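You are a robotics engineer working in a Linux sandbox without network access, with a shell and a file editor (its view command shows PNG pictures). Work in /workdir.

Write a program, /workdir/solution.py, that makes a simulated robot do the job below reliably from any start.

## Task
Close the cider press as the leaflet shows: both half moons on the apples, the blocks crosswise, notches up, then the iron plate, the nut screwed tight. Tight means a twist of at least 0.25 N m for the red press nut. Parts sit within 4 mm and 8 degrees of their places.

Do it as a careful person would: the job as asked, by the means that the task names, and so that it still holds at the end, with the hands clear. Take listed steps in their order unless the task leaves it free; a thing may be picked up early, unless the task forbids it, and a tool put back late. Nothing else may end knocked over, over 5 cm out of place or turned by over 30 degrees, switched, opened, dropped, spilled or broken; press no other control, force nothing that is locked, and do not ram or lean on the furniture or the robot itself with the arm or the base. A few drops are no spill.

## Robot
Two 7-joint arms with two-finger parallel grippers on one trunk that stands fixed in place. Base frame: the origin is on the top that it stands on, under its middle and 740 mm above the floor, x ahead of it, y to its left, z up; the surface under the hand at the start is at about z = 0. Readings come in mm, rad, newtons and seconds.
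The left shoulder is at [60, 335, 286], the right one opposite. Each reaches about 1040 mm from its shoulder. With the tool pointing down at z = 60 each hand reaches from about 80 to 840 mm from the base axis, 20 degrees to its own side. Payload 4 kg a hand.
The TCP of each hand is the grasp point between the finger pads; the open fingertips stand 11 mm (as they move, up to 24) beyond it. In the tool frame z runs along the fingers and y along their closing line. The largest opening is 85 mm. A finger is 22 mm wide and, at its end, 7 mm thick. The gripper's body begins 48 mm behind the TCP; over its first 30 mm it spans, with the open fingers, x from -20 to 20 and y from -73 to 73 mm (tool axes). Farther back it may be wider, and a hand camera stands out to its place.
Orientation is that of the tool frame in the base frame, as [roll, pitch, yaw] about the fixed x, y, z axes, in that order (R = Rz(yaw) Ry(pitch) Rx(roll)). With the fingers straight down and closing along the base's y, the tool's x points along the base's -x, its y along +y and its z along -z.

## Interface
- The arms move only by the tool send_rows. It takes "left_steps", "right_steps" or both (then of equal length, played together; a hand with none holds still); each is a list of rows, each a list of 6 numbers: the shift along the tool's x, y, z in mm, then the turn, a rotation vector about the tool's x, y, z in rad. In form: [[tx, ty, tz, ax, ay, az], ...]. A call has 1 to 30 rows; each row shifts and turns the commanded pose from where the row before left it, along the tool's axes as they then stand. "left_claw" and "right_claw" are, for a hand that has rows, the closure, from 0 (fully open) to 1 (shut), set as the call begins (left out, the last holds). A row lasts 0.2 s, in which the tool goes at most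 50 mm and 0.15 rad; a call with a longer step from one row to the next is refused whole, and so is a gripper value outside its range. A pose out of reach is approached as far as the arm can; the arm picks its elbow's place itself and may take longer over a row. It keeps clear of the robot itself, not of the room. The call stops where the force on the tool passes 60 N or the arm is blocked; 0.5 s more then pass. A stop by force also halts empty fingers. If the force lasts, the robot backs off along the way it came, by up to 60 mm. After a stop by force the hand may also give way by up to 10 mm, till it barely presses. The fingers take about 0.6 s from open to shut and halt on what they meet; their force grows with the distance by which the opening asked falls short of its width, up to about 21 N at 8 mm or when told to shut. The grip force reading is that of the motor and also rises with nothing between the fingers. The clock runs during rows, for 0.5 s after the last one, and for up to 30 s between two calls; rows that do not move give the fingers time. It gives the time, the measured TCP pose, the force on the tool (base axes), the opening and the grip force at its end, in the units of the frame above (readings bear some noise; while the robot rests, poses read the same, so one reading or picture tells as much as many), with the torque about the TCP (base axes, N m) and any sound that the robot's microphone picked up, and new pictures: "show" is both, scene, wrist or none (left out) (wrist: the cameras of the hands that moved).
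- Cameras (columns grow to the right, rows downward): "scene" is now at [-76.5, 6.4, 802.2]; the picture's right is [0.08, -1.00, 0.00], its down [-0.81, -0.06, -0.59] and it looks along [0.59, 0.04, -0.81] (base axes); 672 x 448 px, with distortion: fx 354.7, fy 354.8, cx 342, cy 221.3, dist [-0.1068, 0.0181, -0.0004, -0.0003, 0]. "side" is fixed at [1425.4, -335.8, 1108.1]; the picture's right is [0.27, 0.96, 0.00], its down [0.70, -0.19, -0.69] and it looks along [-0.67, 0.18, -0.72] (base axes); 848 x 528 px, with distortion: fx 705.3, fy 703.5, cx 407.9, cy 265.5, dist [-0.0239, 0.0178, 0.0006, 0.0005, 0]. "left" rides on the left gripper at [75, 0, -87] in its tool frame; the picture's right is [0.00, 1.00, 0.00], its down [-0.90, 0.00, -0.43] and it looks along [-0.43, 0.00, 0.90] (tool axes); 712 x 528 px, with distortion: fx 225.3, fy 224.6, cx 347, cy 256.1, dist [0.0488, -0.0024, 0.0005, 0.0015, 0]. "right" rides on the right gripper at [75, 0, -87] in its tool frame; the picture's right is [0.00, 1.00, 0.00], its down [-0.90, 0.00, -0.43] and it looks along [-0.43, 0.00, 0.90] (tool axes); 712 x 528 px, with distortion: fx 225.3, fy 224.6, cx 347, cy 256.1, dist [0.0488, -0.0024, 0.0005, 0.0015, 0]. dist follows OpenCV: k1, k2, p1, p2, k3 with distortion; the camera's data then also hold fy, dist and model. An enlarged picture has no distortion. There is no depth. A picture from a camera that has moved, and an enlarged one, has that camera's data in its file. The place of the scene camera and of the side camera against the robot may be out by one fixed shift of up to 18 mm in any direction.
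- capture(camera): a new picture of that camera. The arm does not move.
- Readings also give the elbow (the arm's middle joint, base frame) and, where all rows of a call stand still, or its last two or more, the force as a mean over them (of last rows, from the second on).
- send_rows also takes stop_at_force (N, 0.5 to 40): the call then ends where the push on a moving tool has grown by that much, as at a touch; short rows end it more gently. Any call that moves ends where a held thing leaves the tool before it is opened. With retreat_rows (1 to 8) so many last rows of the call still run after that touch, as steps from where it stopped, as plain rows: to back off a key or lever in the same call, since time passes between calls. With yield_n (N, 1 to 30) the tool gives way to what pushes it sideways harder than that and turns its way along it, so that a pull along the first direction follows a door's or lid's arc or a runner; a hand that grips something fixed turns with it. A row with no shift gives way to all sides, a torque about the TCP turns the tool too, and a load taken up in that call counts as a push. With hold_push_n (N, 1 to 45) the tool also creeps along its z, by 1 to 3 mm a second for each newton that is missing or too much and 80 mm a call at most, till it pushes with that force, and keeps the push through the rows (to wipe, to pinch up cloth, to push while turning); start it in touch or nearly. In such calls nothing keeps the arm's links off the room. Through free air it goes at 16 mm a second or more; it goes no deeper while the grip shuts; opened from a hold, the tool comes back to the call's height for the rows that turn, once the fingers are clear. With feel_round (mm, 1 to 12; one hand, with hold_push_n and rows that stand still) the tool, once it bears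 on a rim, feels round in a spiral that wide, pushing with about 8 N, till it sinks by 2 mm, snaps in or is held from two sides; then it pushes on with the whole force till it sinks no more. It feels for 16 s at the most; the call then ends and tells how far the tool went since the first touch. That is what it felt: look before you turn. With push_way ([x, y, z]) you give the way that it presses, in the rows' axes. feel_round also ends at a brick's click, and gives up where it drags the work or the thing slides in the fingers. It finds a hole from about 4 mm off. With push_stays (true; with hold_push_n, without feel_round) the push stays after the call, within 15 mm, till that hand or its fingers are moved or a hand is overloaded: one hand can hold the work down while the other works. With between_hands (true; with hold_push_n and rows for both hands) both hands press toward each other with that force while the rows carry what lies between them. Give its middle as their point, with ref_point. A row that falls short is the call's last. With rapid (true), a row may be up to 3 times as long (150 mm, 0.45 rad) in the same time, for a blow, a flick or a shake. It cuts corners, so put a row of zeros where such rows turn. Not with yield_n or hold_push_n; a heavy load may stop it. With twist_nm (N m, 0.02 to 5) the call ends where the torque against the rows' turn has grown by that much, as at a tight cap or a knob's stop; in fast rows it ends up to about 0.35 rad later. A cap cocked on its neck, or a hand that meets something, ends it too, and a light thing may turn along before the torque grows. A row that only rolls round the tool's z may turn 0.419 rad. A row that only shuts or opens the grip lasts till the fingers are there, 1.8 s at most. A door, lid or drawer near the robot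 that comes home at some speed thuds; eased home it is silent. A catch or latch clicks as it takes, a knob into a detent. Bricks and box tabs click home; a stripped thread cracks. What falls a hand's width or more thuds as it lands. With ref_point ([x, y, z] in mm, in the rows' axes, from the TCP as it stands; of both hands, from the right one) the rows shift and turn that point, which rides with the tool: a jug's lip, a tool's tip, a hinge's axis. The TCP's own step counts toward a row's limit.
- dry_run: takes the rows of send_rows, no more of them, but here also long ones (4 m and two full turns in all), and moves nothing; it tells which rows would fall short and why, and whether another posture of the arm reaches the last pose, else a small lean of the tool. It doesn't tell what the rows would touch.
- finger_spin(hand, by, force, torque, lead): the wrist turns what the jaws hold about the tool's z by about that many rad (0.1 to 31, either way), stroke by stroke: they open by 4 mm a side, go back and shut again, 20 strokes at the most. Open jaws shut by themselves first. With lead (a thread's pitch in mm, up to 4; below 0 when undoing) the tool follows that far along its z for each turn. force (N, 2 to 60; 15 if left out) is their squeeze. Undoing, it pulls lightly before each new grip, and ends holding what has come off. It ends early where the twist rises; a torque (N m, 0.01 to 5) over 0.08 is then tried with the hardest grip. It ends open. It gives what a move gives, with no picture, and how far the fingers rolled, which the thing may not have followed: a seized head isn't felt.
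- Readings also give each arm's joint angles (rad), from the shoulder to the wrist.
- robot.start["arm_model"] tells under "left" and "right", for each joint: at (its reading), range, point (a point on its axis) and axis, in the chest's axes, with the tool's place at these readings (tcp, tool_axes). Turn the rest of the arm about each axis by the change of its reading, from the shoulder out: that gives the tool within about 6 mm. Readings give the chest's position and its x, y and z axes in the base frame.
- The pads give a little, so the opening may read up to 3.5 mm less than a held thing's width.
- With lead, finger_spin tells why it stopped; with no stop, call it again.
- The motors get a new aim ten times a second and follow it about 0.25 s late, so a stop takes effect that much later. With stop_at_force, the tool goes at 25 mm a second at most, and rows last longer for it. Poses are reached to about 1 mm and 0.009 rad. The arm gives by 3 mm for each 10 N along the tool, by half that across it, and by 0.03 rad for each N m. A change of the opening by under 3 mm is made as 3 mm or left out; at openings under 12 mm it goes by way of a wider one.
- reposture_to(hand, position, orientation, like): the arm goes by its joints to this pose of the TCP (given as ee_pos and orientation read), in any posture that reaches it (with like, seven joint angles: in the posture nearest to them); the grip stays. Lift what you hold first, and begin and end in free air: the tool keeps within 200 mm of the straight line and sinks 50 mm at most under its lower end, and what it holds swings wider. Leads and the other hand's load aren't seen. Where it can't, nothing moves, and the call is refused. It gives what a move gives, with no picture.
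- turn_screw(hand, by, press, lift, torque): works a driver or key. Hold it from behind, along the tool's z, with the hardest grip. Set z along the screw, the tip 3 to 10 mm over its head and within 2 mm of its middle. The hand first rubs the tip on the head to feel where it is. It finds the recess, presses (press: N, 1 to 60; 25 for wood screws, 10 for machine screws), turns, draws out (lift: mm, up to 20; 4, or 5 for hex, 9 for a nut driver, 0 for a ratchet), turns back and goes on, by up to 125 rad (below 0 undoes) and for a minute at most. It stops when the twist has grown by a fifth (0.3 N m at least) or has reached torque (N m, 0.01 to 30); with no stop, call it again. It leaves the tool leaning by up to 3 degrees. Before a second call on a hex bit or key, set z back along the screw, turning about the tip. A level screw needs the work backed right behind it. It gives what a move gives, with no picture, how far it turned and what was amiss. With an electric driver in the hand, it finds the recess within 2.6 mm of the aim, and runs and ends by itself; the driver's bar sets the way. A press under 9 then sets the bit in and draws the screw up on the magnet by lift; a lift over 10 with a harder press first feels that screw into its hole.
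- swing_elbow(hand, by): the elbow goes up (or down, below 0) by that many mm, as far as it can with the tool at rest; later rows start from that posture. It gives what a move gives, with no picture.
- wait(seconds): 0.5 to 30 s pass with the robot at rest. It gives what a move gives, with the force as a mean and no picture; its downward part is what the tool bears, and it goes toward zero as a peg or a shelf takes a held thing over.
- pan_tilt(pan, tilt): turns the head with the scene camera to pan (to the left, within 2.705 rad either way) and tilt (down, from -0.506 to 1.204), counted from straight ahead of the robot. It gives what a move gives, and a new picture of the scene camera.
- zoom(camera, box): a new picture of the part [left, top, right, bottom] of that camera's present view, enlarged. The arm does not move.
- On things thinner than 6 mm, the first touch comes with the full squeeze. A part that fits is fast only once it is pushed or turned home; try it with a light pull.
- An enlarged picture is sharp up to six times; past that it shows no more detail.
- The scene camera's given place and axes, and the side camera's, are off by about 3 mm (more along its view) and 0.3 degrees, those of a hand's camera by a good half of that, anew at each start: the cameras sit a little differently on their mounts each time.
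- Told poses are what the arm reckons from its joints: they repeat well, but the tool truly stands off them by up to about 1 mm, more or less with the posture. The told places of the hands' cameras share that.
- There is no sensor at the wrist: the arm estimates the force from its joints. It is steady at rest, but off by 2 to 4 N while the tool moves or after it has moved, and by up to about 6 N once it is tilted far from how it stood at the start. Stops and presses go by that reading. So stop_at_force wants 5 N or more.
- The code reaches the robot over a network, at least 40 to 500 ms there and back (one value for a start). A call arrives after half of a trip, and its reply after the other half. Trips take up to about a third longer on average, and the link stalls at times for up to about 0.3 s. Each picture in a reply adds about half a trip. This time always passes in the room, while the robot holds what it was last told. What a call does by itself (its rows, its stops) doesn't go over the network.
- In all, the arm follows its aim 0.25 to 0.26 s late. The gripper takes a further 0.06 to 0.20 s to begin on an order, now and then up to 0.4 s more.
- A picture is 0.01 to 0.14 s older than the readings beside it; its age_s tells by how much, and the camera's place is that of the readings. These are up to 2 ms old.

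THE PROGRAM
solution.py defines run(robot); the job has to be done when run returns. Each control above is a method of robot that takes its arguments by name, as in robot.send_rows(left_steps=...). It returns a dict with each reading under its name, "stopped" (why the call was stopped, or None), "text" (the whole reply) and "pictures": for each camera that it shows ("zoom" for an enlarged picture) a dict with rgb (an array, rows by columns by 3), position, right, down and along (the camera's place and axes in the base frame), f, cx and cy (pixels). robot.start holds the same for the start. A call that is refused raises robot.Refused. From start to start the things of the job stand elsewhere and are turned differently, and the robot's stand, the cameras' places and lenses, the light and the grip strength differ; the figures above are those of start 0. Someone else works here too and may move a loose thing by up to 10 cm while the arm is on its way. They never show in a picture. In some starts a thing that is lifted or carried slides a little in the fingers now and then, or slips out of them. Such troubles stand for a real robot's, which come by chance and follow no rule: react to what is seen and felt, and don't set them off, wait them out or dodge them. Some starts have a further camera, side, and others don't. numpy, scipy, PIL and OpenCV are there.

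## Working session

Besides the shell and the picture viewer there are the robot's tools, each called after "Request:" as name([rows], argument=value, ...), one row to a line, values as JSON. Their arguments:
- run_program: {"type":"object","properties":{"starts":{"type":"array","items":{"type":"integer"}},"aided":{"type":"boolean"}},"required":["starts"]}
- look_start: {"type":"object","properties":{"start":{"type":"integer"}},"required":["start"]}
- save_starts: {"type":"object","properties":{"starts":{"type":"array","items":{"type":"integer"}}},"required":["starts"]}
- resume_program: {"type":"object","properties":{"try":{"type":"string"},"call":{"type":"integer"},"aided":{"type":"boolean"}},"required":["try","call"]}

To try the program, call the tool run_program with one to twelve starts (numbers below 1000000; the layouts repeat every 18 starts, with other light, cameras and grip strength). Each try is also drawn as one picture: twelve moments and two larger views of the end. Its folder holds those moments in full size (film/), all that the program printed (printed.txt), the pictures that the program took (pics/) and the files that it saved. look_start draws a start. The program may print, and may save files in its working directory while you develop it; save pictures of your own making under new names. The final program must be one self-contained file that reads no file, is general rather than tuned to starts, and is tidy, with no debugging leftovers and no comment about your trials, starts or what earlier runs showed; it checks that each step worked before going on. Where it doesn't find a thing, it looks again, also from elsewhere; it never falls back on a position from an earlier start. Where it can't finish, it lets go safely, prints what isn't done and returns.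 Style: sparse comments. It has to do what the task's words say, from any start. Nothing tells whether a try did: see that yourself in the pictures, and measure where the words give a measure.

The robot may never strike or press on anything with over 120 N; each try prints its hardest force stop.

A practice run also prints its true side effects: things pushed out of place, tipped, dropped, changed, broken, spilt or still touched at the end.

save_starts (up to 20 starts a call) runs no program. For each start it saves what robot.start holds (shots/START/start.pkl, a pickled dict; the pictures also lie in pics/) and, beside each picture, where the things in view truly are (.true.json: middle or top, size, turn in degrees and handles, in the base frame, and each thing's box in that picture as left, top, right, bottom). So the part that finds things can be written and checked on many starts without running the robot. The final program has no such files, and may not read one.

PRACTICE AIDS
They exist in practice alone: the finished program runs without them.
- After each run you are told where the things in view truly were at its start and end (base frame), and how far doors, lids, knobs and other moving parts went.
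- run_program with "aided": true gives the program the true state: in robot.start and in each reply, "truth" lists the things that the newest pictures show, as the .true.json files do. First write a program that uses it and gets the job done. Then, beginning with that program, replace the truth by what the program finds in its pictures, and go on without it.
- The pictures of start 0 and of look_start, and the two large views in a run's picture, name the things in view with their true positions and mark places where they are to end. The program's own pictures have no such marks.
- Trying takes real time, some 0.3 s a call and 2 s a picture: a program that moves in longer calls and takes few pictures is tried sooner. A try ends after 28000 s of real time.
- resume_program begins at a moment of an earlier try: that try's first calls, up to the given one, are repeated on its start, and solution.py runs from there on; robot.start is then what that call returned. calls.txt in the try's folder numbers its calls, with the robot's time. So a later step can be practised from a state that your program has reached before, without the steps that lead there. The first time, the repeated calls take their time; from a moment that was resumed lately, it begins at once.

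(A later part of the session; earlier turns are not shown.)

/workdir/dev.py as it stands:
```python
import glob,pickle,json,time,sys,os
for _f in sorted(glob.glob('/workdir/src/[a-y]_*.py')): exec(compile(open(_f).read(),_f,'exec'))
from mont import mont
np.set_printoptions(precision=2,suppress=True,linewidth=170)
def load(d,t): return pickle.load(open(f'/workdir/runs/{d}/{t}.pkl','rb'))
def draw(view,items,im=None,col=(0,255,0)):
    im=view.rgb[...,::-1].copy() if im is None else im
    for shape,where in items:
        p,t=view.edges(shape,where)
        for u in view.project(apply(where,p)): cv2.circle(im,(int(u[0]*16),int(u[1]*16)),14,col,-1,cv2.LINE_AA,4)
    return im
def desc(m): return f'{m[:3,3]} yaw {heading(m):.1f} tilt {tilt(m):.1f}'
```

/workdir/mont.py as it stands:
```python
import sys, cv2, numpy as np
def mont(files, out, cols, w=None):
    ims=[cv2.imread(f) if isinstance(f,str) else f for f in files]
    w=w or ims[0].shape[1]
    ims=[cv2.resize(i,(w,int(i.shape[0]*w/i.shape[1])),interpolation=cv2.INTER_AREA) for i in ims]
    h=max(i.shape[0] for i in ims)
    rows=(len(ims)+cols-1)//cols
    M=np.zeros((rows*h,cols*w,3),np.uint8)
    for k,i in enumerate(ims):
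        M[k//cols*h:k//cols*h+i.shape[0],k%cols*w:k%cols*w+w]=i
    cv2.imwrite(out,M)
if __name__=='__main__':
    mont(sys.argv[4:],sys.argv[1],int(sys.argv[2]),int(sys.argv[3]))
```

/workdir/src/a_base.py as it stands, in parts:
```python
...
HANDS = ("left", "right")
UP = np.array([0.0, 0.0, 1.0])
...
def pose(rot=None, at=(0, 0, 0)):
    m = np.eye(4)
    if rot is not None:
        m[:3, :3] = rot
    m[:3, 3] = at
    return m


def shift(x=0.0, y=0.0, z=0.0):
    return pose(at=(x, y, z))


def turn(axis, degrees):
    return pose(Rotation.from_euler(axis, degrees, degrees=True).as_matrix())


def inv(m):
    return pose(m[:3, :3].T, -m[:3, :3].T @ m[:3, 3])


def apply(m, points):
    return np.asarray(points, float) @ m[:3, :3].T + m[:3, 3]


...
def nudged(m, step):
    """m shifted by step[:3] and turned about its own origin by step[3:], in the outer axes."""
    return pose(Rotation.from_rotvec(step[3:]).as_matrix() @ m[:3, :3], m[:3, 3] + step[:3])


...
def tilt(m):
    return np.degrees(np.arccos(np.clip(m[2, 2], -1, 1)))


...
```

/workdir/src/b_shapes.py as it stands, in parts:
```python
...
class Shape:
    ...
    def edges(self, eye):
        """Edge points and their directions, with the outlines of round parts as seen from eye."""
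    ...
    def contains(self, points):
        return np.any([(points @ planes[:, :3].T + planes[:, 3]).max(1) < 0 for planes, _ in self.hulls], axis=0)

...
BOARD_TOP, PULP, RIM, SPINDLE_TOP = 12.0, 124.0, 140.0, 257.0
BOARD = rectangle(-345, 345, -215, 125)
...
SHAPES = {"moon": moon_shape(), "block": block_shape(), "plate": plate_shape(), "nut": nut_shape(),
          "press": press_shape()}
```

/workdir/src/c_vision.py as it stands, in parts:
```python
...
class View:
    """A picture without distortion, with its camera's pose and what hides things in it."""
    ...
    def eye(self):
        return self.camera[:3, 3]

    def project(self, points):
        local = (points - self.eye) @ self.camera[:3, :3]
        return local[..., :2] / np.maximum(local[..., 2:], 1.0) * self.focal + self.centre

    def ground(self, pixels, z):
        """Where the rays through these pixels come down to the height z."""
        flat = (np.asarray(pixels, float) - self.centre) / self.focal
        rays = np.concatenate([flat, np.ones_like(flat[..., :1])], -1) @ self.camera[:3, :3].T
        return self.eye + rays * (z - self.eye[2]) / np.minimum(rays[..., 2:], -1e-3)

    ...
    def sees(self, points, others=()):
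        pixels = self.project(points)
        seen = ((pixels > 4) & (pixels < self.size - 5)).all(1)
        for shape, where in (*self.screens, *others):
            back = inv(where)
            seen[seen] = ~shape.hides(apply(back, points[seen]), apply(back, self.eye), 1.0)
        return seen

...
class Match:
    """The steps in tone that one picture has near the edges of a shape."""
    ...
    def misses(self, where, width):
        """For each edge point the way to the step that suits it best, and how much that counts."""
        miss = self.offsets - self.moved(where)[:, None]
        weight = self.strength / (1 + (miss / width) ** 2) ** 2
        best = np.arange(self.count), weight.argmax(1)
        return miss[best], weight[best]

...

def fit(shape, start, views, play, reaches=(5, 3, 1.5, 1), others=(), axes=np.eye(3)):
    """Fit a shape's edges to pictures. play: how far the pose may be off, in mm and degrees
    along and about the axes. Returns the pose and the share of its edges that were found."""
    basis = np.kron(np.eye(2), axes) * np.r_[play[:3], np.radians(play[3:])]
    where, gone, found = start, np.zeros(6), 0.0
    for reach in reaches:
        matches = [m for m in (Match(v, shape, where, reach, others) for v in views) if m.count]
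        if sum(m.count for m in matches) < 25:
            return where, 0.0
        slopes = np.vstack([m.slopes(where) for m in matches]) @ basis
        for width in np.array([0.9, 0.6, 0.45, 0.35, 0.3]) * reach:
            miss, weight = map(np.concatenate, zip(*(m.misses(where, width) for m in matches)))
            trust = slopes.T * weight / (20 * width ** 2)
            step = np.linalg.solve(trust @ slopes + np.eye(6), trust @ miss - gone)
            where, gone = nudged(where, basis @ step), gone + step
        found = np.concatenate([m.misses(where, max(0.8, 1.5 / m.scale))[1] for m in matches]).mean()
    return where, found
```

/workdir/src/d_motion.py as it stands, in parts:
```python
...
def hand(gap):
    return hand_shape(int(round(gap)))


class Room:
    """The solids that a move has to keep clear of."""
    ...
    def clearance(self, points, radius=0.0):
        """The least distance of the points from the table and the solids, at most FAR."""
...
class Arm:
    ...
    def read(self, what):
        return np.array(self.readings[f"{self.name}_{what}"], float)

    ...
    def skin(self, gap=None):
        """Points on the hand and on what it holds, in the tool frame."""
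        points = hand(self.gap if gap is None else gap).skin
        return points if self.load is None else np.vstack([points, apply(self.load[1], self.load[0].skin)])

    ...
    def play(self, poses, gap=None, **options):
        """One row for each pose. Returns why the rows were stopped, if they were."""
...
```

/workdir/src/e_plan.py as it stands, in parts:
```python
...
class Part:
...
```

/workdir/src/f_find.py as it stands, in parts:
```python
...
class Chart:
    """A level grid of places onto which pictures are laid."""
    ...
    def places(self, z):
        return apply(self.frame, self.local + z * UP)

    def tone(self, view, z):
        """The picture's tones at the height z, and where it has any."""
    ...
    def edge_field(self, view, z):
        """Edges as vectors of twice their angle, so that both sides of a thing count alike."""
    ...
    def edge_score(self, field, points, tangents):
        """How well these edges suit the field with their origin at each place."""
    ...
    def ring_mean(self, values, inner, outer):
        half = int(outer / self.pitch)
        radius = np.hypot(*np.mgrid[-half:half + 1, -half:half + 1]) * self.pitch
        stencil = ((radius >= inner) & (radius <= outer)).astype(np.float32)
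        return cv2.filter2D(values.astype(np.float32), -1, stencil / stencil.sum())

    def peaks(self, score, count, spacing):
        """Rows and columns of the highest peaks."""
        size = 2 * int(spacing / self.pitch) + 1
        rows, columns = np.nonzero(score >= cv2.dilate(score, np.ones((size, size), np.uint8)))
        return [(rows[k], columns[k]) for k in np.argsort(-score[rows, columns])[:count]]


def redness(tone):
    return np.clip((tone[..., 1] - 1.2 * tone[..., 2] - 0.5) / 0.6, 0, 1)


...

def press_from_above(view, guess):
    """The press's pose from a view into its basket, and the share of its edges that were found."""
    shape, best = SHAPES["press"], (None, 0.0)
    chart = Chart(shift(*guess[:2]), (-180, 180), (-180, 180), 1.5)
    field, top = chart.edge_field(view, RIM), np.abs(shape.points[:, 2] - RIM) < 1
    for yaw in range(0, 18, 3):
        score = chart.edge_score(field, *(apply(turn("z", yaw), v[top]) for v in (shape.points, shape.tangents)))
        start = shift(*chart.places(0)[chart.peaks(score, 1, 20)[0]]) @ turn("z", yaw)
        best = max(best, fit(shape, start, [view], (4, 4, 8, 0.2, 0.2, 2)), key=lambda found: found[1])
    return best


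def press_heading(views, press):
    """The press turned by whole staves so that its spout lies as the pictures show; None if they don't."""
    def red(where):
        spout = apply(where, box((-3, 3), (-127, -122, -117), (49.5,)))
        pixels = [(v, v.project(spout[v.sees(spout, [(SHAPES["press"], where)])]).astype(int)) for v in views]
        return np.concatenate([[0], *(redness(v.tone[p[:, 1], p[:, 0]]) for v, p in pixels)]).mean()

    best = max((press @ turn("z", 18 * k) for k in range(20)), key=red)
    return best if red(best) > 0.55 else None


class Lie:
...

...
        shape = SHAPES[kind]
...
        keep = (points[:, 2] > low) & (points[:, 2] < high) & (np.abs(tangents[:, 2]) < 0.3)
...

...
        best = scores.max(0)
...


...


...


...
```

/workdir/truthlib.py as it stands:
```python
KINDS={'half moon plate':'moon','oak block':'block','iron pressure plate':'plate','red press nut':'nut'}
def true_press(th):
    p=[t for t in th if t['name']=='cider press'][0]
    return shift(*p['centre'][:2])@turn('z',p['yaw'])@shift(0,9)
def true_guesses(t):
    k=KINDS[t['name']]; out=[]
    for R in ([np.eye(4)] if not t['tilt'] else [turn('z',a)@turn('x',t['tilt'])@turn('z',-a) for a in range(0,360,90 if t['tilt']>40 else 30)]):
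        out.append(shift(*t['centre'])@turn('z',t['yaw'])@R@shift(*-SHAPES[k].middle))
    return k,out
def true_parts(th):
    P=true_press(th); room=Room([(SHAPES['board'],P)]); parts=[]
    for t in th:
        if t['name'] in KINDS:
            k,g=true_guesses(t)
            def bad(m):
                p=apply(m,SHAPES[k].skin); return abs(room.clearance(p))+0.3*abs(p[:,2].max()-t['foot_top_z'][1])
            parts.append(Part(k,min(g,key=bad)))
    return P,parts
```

View /workdir/tmp/a.png

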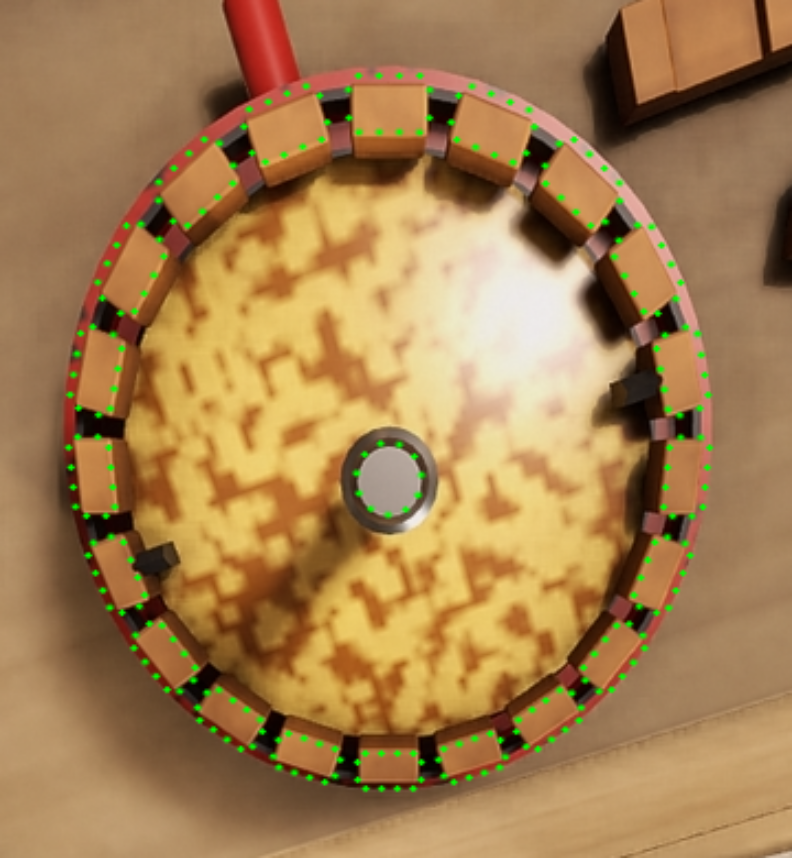

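```bash
cd /workdir && python3 - <<'E'
s=open('src/f_find.py').read()
s=s.replace("(3, 3, 2, 0.1, 0.1, 2)), key","(4, 4, 8, 0.2, 0.2, 2)), key")
a=s.index("def outline_of")
s=s[:a]+'''class Lie:
    """A way in which a part lies, with the edges that it then shows at about one height."""

    def __init__(self, kind, rot, low, high, yaws):
        self.kind, self.yaws = kind, yaws
        shape = SHAPES[kind]
        self.pose = rot @ shift(*-shape.middle)
        self.pose = shift(z=-apply(self.pose, shape.skin)[:, 2].min()) @ self.pose
        points, tangents = shape.edges(apply(inv(self.pose), 1e4 * UP))
        points, tangents = apply(self.pose, points), apply(rot, tangents)
        keep = (points[:, 2] > low) & (points[:, 2] < high) & (np.abs(tangents[:, 2]) < 0.3)
        self.points, self.tangents, self.height = points[keep], tangents[keep], points[keep, 2].mean()

    def guesses(self, view, chart, floor, count):
        """Scores and poses for the part lying so at the height of this floor."""
        field = chart.edge_field(view, floor + self.height)
        scores = np.array([chart.edge_score(field, *(apply(turn("z", yaw), v) for v in (self.points, self.tangents)))
                           for yaw in self.yaws])
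        best = scores.max(0)
        red = chart.ring_mean(redness(chart.tone(view, floor + self.height)[0]), 9, 17)
        best *= red if self.kind == "nut" else 1 - red
        return [(best[peak], chart.frame @ shift(*chart.local[peak] + floor * UP)
                 @ turn("z", self.yaws[scores[:, peak[0], peak[1]].argmax()]) @ self.pose)
                for peak in chart.peaks(best, count, 12)]


LIES = [Lie("moon", np.eye(4), 11.95, 18, range(0, 360, 6)),
        Lie("block", np.eye(4), 19, 25, range(0, 180, 6)),
        Lie("plate", np.eye(4), 7, 9, [0]),
        Lie("nut", np.eye(4), 14, 25, range(0, 180, 9))]
COUNTS = {"moon": 2, "block": 6, "plate": 1, "nut": 1}
ROLLS = {"moon": (0,), "block": (0, 90, 180, 270), "plate": (0,), "nut": (0,)}


def hover_height(shape, where, board):
    """How far a part is above the board or the table."""
    points = apply(inv(board) @ where, shape.skin)
    over = ((points[:, :2] > BOARD.min(0)) & (points[:, :2] < BOARD.max(0))).all(1)
    return (points[:, 2] - BOARD_TOP * over).min()


def resting_starts(shape, guess, view, board):
    """The guess, level and tipped over the board's edge, each let down along its line of sight."""
    starts, middle = [], apply(guess, shape.middle)
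    for step in [np.zeros(3), *np.radians(15) * guess[:3, :2].T, *np.radians(-15) * guess[:3, :2].T]:
        start = nudged(guess @ shift(*shape.middle), np.r_[0, 0, 0, step]) @ shift(*-shape.middle)
        fall = hover_height(shape, start, board)
        starts.append((fall, shift(*view.ground(view.project(middle), middle[2] - fall) - middle) @ start))
    return [start for fall, start in starts if fall > starts[0][0] - 2.3]


def recognise(kind, starts, views, others, play=(5, 5, 4, 6, 6, 6)):
    """The best fit from these starts, whichever side is up, and the share of edges that it found."""
    shape = SHAPES[kind]
    where, share = max((fit(shape, start, views, play, (7, 4, 2.5, 1.5), others) for start in starts),
                       key=lambda found: found[1])
    if share > 0.25 and len(ROLLS[kind]) > 1:
        where, share = max((fit(shape, where @ turn("x", roll), views, play, (4, 2.5, 1.5), others)
                            for roll in ROLLS[kind]), key=lambda found: found[1])
    return where, share


def overlap(a, b):
    """The share of the smaller part's inside that lies in the other."""
    return max(y.shape.contains(apply(inv(y.where) @ x.where, 0.8 * x.shape.skin + 0.2 * x.shape.middle)).mean()
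               for x, y in ((a, b), (b, a)))


def parts_in(view, centre, span, board, others, kinds):
    """The parts that a picture shows round a place on the board or the table, each with its share."""
    chart = Chart(board, (centre[0] - span, centre[0] + span), (centre[1] - span, centre[1] + span), 2.0)
    room, found = Room(others), []
    for lie in (lie for lie in LIES if lie.kind in kinds):
        shape = SHAPES[lie.kind]
        for score, guess in lie.guesses(view, chart, 9, 2 * COUNTS[lie.kind]):
            if score < 0.22 or room.clearance(apply(guess, [shape.middle])) < 0:
                continue
            where, share = recognise(lie.kind, resting_starts(shape, guess, view, board), [view], others)
            shown = view.sees(apply(where, shape.skin[::5]), others).mean()
            if share > 0.3 and shown > 0.7 and abs(hover_height(shape, where, board)) < 8:
                found.append((share * (0.6 + 0.4 * shown), Part(lie.kind, where)))
    return found


def best_parts(found, wanted, least):
    """The best of the parts found that don't lie in each other, as many of each kind as are wanted."""
    parts = []
    for share, part in sorted(found, key=lambda f: -f[0]):
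        if (share > least and sum(p.kind == part.kind for p in parts) < wanted[part.kind]
                and all(overlap(part, p) < 0.1 for p in parts)):
            parts.append(part)
    return parts


'''
open('src/f_find.py','w').write(s)
E
cat > tmp/f2.py <<'E'
from dev import *
exec(open('truthlib.py').read())
for r in sorted(glob.glob('runs/00[56]_*')):
    r=r[5:]; P,parts=true_parts(load(r,'truth')); t=time.time(); found=[]
    for h,sx in zip(HANDS,(1,-1)):
        p=load(r,h+'_survey'); v=View(p,screens=[(hand(p['gap']),p['tool'])])
        found+=parts_in(v,(sx*230,-60),260,P,[(SHAPES['press'],P)],COUNTS)
    out=[]
    for sh,f in sorted(found,key=lambda x:-x[0]):
        ps=[p for p in parts if p.kind==f.kind]; d=[np.linalg.norm((f.middle-p.middle)) for p in ps]; k=np.argmin(d)
        out.append(f'{f.kind[0]}{sh:.2f}'+(f'#{k}({d[k]:.0f},{tilt(f.where):.0f}/{tilt(ps[k].where):.0f})' if d[k]<15 else '--'))
    print(r[4:],'%.1fs'%(time.time()-t),' '.join(out))
E
./py tmp/f2.py
```

```text
start4 2.7s b0.77#1(2,179/0) p0.67#0(2,1/0) b0.65#0(3,3/0) b0.64#5(2,2/0) b0.62#2(4,3/0) b0.57#4(3,178/0) b0.56-- b0.54-- n0.52#0(3,17/23) m0.51#0(2,1/0) b0.38-- b0.36-- m0.36#1(5,3/19) b0.34-- b0.33--
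start8 2.7s b0.75#1(5,1/0) b0.74#0(4,4/0) b0.71#5(4,178/0) b0.68#4(4,2/0) b0.66#3(4,16/13) b0.62#2(5,2/0) p0.57#0(2,2/0) n0.53#0(2,1/0) b0.51-- m0.50#0(2,3/0) b0.47-- m0.42#1(2,1/0) b0.36-- b0.35-- b0.33-- b0.32--
start0 2.7s b0.77#4(2,174/0) b0.76#2(2,179/0) b0.71#0(2,3/0) b0.68#3(2,3/0) b0.66#1(2,3/0) p0.66#0(2,1/0) b0.62#5(1,3/0) m0.58#1(2,0/0) b0.54-- b0.52-- m0.51#0(3,1/0) n0.39#0(7,2/21) b0.38-- b0.37-- b0.30--
start1 2.9s b0.82#2(3,180/0) b0.76#5(3,179/0) b0.71#0(2,3/0) b0.68#1(1,3/0) b0.64#3(2,1/0) b0.61#4(3,14/13) p0.60#0(4,1/0) b0.57-- b0.56-- m0.55#1(3,2/0) m0.53#0(4,2/0) n0.51#0(3,3/0) b0.50-- b0.33-- b0.32--
start10 2.6s b0.76#2(5,178/0) b0.72#4(6,178/0) b0.72#1(6,173/0) b0.71#5(6,172/0) p0.58#0(3,1/0) m0.52#0(4,3/0) b0.51-- b0.50-- b0.50-- m0.50#1(4,1/0) n0.48#0(3,0/0) b0.48-- b0.47-- b0.47-- b0.46-- b0.44--
start12 2.7s b0.71#5(1,178/0) b0.69#3(3,3/0) b0.66#2(1,178/0) b0.65#1(2,2/0) b0.63#4(1,3/0) p0.58#0(3,1/0) b0.54-- n0.53#0(2,2/0) m0.53#1(1,2/0) m0.51#0(2,1/0) b0.50-- b0.46-- b0.46-- b0.33-- b0.31--
start13 2.8s b0.72#5(4,179/0) b0.67#4(4,5/0) b0.66#2(3,3/0) b0.65#3(4,2/0) b0.61#1(3,4/0) b0.59#0(3,178/0) p0.58#0(1,1/0) m0.50#0(2,3/0) b0.48-- b0.47-- m0.47#1(2,1/0) b0.46-- n0.45#0(1,1/0) b0.43-- b0.43-- b0.37--
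start2 2.7s b0.81#4(1,180/0) b0.74#1(2,174/0) b0.74#0(1,179/0) b0.70#3(1,4/0) p0.68#0(4,0/0) m0.66#1(4,2/0) b0.64#5(2,19/21) n0.60#0(4,17/18) b0.57-- m0.56#0(4,2/0) b0.53-- b0.51-- b0.50-- b0.46-- b0.45-- b0.42--
start5 2.8s b0.73#4(3,3/0) b0.71#1(3,2/0) b0.71#2(4,1/0) p0.70#0(2,0/0) b0.69#0(3,2/0) b0.66#3(3,16/12) n0.63#0(2,2/0) m0.58#1(2,3/0) m0.55#0(3,0/0) b0.52#5(5,13/15) m0.48#0(1,1/0) b0.45-- b0.44-- b0.37-- b0.35-- b0.34-- b0.33--
start6 2.6s b0.70#5(2,180/0) b0.63#1(1,5/0) p0.62#0(3,1/0) b0.61#0(4,3/0) b0.61#2(2,5/0) b0.61#4(2,5/0) m0.54#0(2,1/0) m0.54#1(2,3/0) n0.53#0(4,1/5) b0.48-- b0.47-- b0.37-- b0.35-- b0.33-- b0.32--
```

```bash
cd /workdir && python3 - <<'E'
s=open('src/c_vision.py').read()
a=s.index("def fit(")
s=s[:a]+'''class Fit:
    """A fitted pose. share: how much of the edges was found, in the direction with the least;
    evidence: the edge points found less those missed."""

    def __init__(self, where, matches=()):
        self.where, self.share, self.evidence = where, 0.0, -np.inf
        if matches:
            weights = np.concatenate([m.misses(where, max(0.8, 1.5 / m.scale))[1] for m in matches])
            normals = np.vstack([m.normals for m in matches])
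            spread = np.linalg.solve(normals.T @ normals + np.eye(2), normals.T * weights @ normals)
            self.share, self.evidence = np.linalg.eigvals(spread).real.min(), (weights - 0.3).sum()


def surest(fits):
    return max(fits, key=lambda f: f.evidence)


def fit(shape, start, views, play, reaches=(5, 3, 1.5, 1), others=(), axes=np.eye(3)):
    """Fit a shape's edges to pictures. play: how far the pose may be off, in mm and degrees
    along and about the axes."""
    basis = np.kron(np.eye(2), axes) * np.r_[play[:3], np.radians(play[3:])]
    where, gone = start, np.zeros(6)
    for reach in reaches:
        matches = [m for m in (Match(v, shape, where, reach, others) for v in views) if m.count]
        if sum(m.count for m in matches) < 25:
            return Fit(where)
        slopes = np.vstack([m.slopes(where) for m in matches]) @ basis
        for width in np.array([0.9, 0.6, 0.45, 0.35, 0.3]) * reach:
            miss, weight = map(np.concatenate, zip(*(m.misses(where, width) for m in matches)))
            trust = slopes.T * weight / (20 * width ** 2)
            step = np.linalg.solve(trust @ slopes + np.eye(6), trust @ miss - gone)
            where, gone = nudged(where, basis @ step), gone + step
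    return Fit(where, matches)


'''
open('src/c_vision.py','w').write(s)
s=open('src/f_find.py').read()
a=s.index("def press_from_above"); b=s.index("def press_heading")
s=s[:a]+'''def press_from_above(view, guess):
    """The fit of the press, but for a turn by whole staves, to a view into its basket."""
    shape, fits = SHAPES["press"], []
    chart = Chart(shift(*guess[:2]), (-180, 180), (-180, 180), 1.5)
    field, top = chart.edge_field(view, RIM), np.abs(shape.points[:, 2] - RIM) < 1
    for yaw in range(0, 18, 3):
        score = chart.edge_score(field, *(apply(turn("z", yaw), v[top]) for v in (shape.points, shape.tangents)))
        start = shift(*chart.places(0)[chart.peaks(score, 1, 20)[0]]) @ turn("z", yaw)
        fits.append(fit(shape, start, [view], (4, 4, 8, 0.2, 0.2, 2)))
    return surest(fits)


'''+s[b:]
a=s.index("def resting_starts"); b=s.index("def overlap")
s=s[:a]+'''def resting_starts(shape, guess, view, board):
    """The guess, as it is and tipped over the board's edge, each let down along its line of sight."""
    starts, middle = [], apply(guess, shape.middle)
    axes = np.vstack([guess[:3, :2].T, board[:3, :2].T])
    for step in np.radians(17) * np.vstack([np.zeros(3), axes, -axes]):
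        start = nudged(guess @ shift(*shape.middle), np.r_[0, 0, 0, step]) @ shift(*-shape.middle)
        fall = hover_height(shape, start, board)
        starts.append((fall, shift(*view.ground(view.project(middle), middle[2] - fall) - middle) @ start))
    return [start for fall, start in starts if fall > starts[0][0] - 2.3]


def recognise(kind, starts, views, others, play=(5, 5, 4, 8, 8, 6)):
    """The best fit from these starts, whichever side is up."""
    shape = SHAPES[kind]
    best = surest(fit(shape, start, views, play, (7, 4, 2.5, 1.5), others) for start in starts)
    if best.share < 0.15:
        return best
    return surest(fit(shape, best.where @ turn("x", roll), views, play, (4, 2.5, 1.5, 1), others) for roll in ROLLS[kind])


'''+s[b:]
s=s.replace('''            where, share = recognise(lie.kind, resting_starts(shape, guess, view, board), [view], others)
            shown = view.sees(apply(where, shape.skin[::5]), others).mean()
            if share > 0.3 and shown > 0.7 and abs(hover_height(shape, where, board)) < 8:
                found.append((share * (0.6 + 0.4 * shown), Part(lie.kind, where)))''','''            best = recognise(lie.kind, resting_starts(shape, guess, view, board), [view], others)
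            shown = view.sees(apply(best.where, shape.skin[::5]), others).mean()
            if best.share > 0.25 and shown > 0.7 and abs(hover_height(shape, best.where, board)) < 8:
                found.append((best.share * (0.6 + 0.4 * shown), Part(lie.kind, best.where)))''')
open('src/f_find.py','w').write(s)
E
./py tmp/f2.py
```

```text
start4 3.6s p0.67#0(3,1/0) b0.63#5(2,5/0) b0.59#1(3,1/0) b0.57#2(4,3/0) b0.57#0(3,3/0) n0.51#0(1,21/23) b0.51#4(3,1/0) m0.50#0(3,1/0) b0.31-- b0.29-- m0.29#1(5,3/19) b0.28--
start8 3.5s b0.66#0(4,5/0) b0.65#4(4,2/0) b0.65#1(5,1/0) b0.65#5(4,6/0) b0.61#2(5,2/0) p0.56#0(3,2/0) n0.48#0(2,2/0) m0.45#0(2,3/0) m0.40#1(2,1/0) b0.40#3(4,1/13) b0.31-- b0.30-- b0.29-- b0.27--
start0 3.4s b0.69#4(2,7/0) b0.66#2(2,4/0) p0.65#0(2,1/0) b0.65#1(2,3/0) b0.64#0(2,3/0) b0.62#3(2,3/0) b0.61#5(1,3/0) m0.51#1(2,0/0) m0.47#0(4,1/0) n0.39#0(7,6/21) b0.36-- b0.26--
start1 3.7s b0.65#1(1,4/0) b0.65#2(3,2/0) b0.62#0(2,4/0) b0.61#5(2,3/0) p0.57#0(4,1/0) b0.51#3(2,1/0) m0.50#0(4,2/0) b0.49#4(5,178/13) m0.49#1(4,2/0) n0.45#0(3,5/0) b0.35-- b0.32-- b0.31-- b0.26--
start10 3.3s b0.64#1(6,7/0) b0.62#2(5,2/0) b0.61#5(6,7/0) b0.58#4(6,2/0) p0.57#0(3,1/0) m0.48#0(4,4/0) m0.46#1(5,4/0) n0.45#0(3,2/0) b0.33-- b0.31-- b0.29-- b0.28-- b0.27-- b0.26--
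start12 3.5s b0.64#5(2,2/0) b0.63#1(1,3/0) b0.60#3(3,4/0) b0.57#2(1,2/0) b0.56#4(1,4/0) p0.56#0(3,1/0) n0.47#0(2,4/0) m0.46#1(2,3/0) m0.46#0(3,2/0) b0.34-- b0.30-- b0.28--
start13 3.7s b0.66#5(3,5/0) b0.60#4(4,5/0) p0.55#0(1,1/0) b0.52#2(3,3/0) b0.51#1(3,4/0) b0.49#0(3,2/0) b0.47#3(4,2/0) m0.47#1(4,2/0) m0.45#0(2,4/0) n0.44#0(1,3/0) b0.44-- b0.41-- b0.35-- b0.27--
start2 3.3s p0.67#0(4,0/0) m0.65#1(4,2/0) b0.64#4(2,2/0) b0.63#5(3,20/21) b0.62#3(1,4/0) b0.62#0(2,2/0) b0.61#1(1,5/0) n0.60#0(4,17/18) m0.52#0(4,2/0) b0.35-- b0.34-- b0.33-- b0.28-- b0.26-- b0.25--
start5 3.6s p0.69#0(2,0/0) b0.67#4(3,3/0) b0.62#5(4,15/15) b0.60#1(3,2/0) b0.60#0(3,2/0) n0.58#0(2,3/0) b0.58#2(3,2/0) m0.50#1(2,3/0) m0.50#0(3,1/0) m0.44#0(1,2/0) b0.43#3(4,6/12) b0.29-- b0.27-- b0.27-- b0.25--
start6 3.3s p0.60#0(3,1/0) b0.59#2(2,5/0) b0.59#1(1,5/0) b0.55#5(3,1/0) b0.53#4(2,5/0) m0.51#0(2,2/0) n0.48#0(3,4/5) b0.47#0(4,3/0) m0.45#1(2,3/0) b0.31-- b0.28-- b0.24--
```

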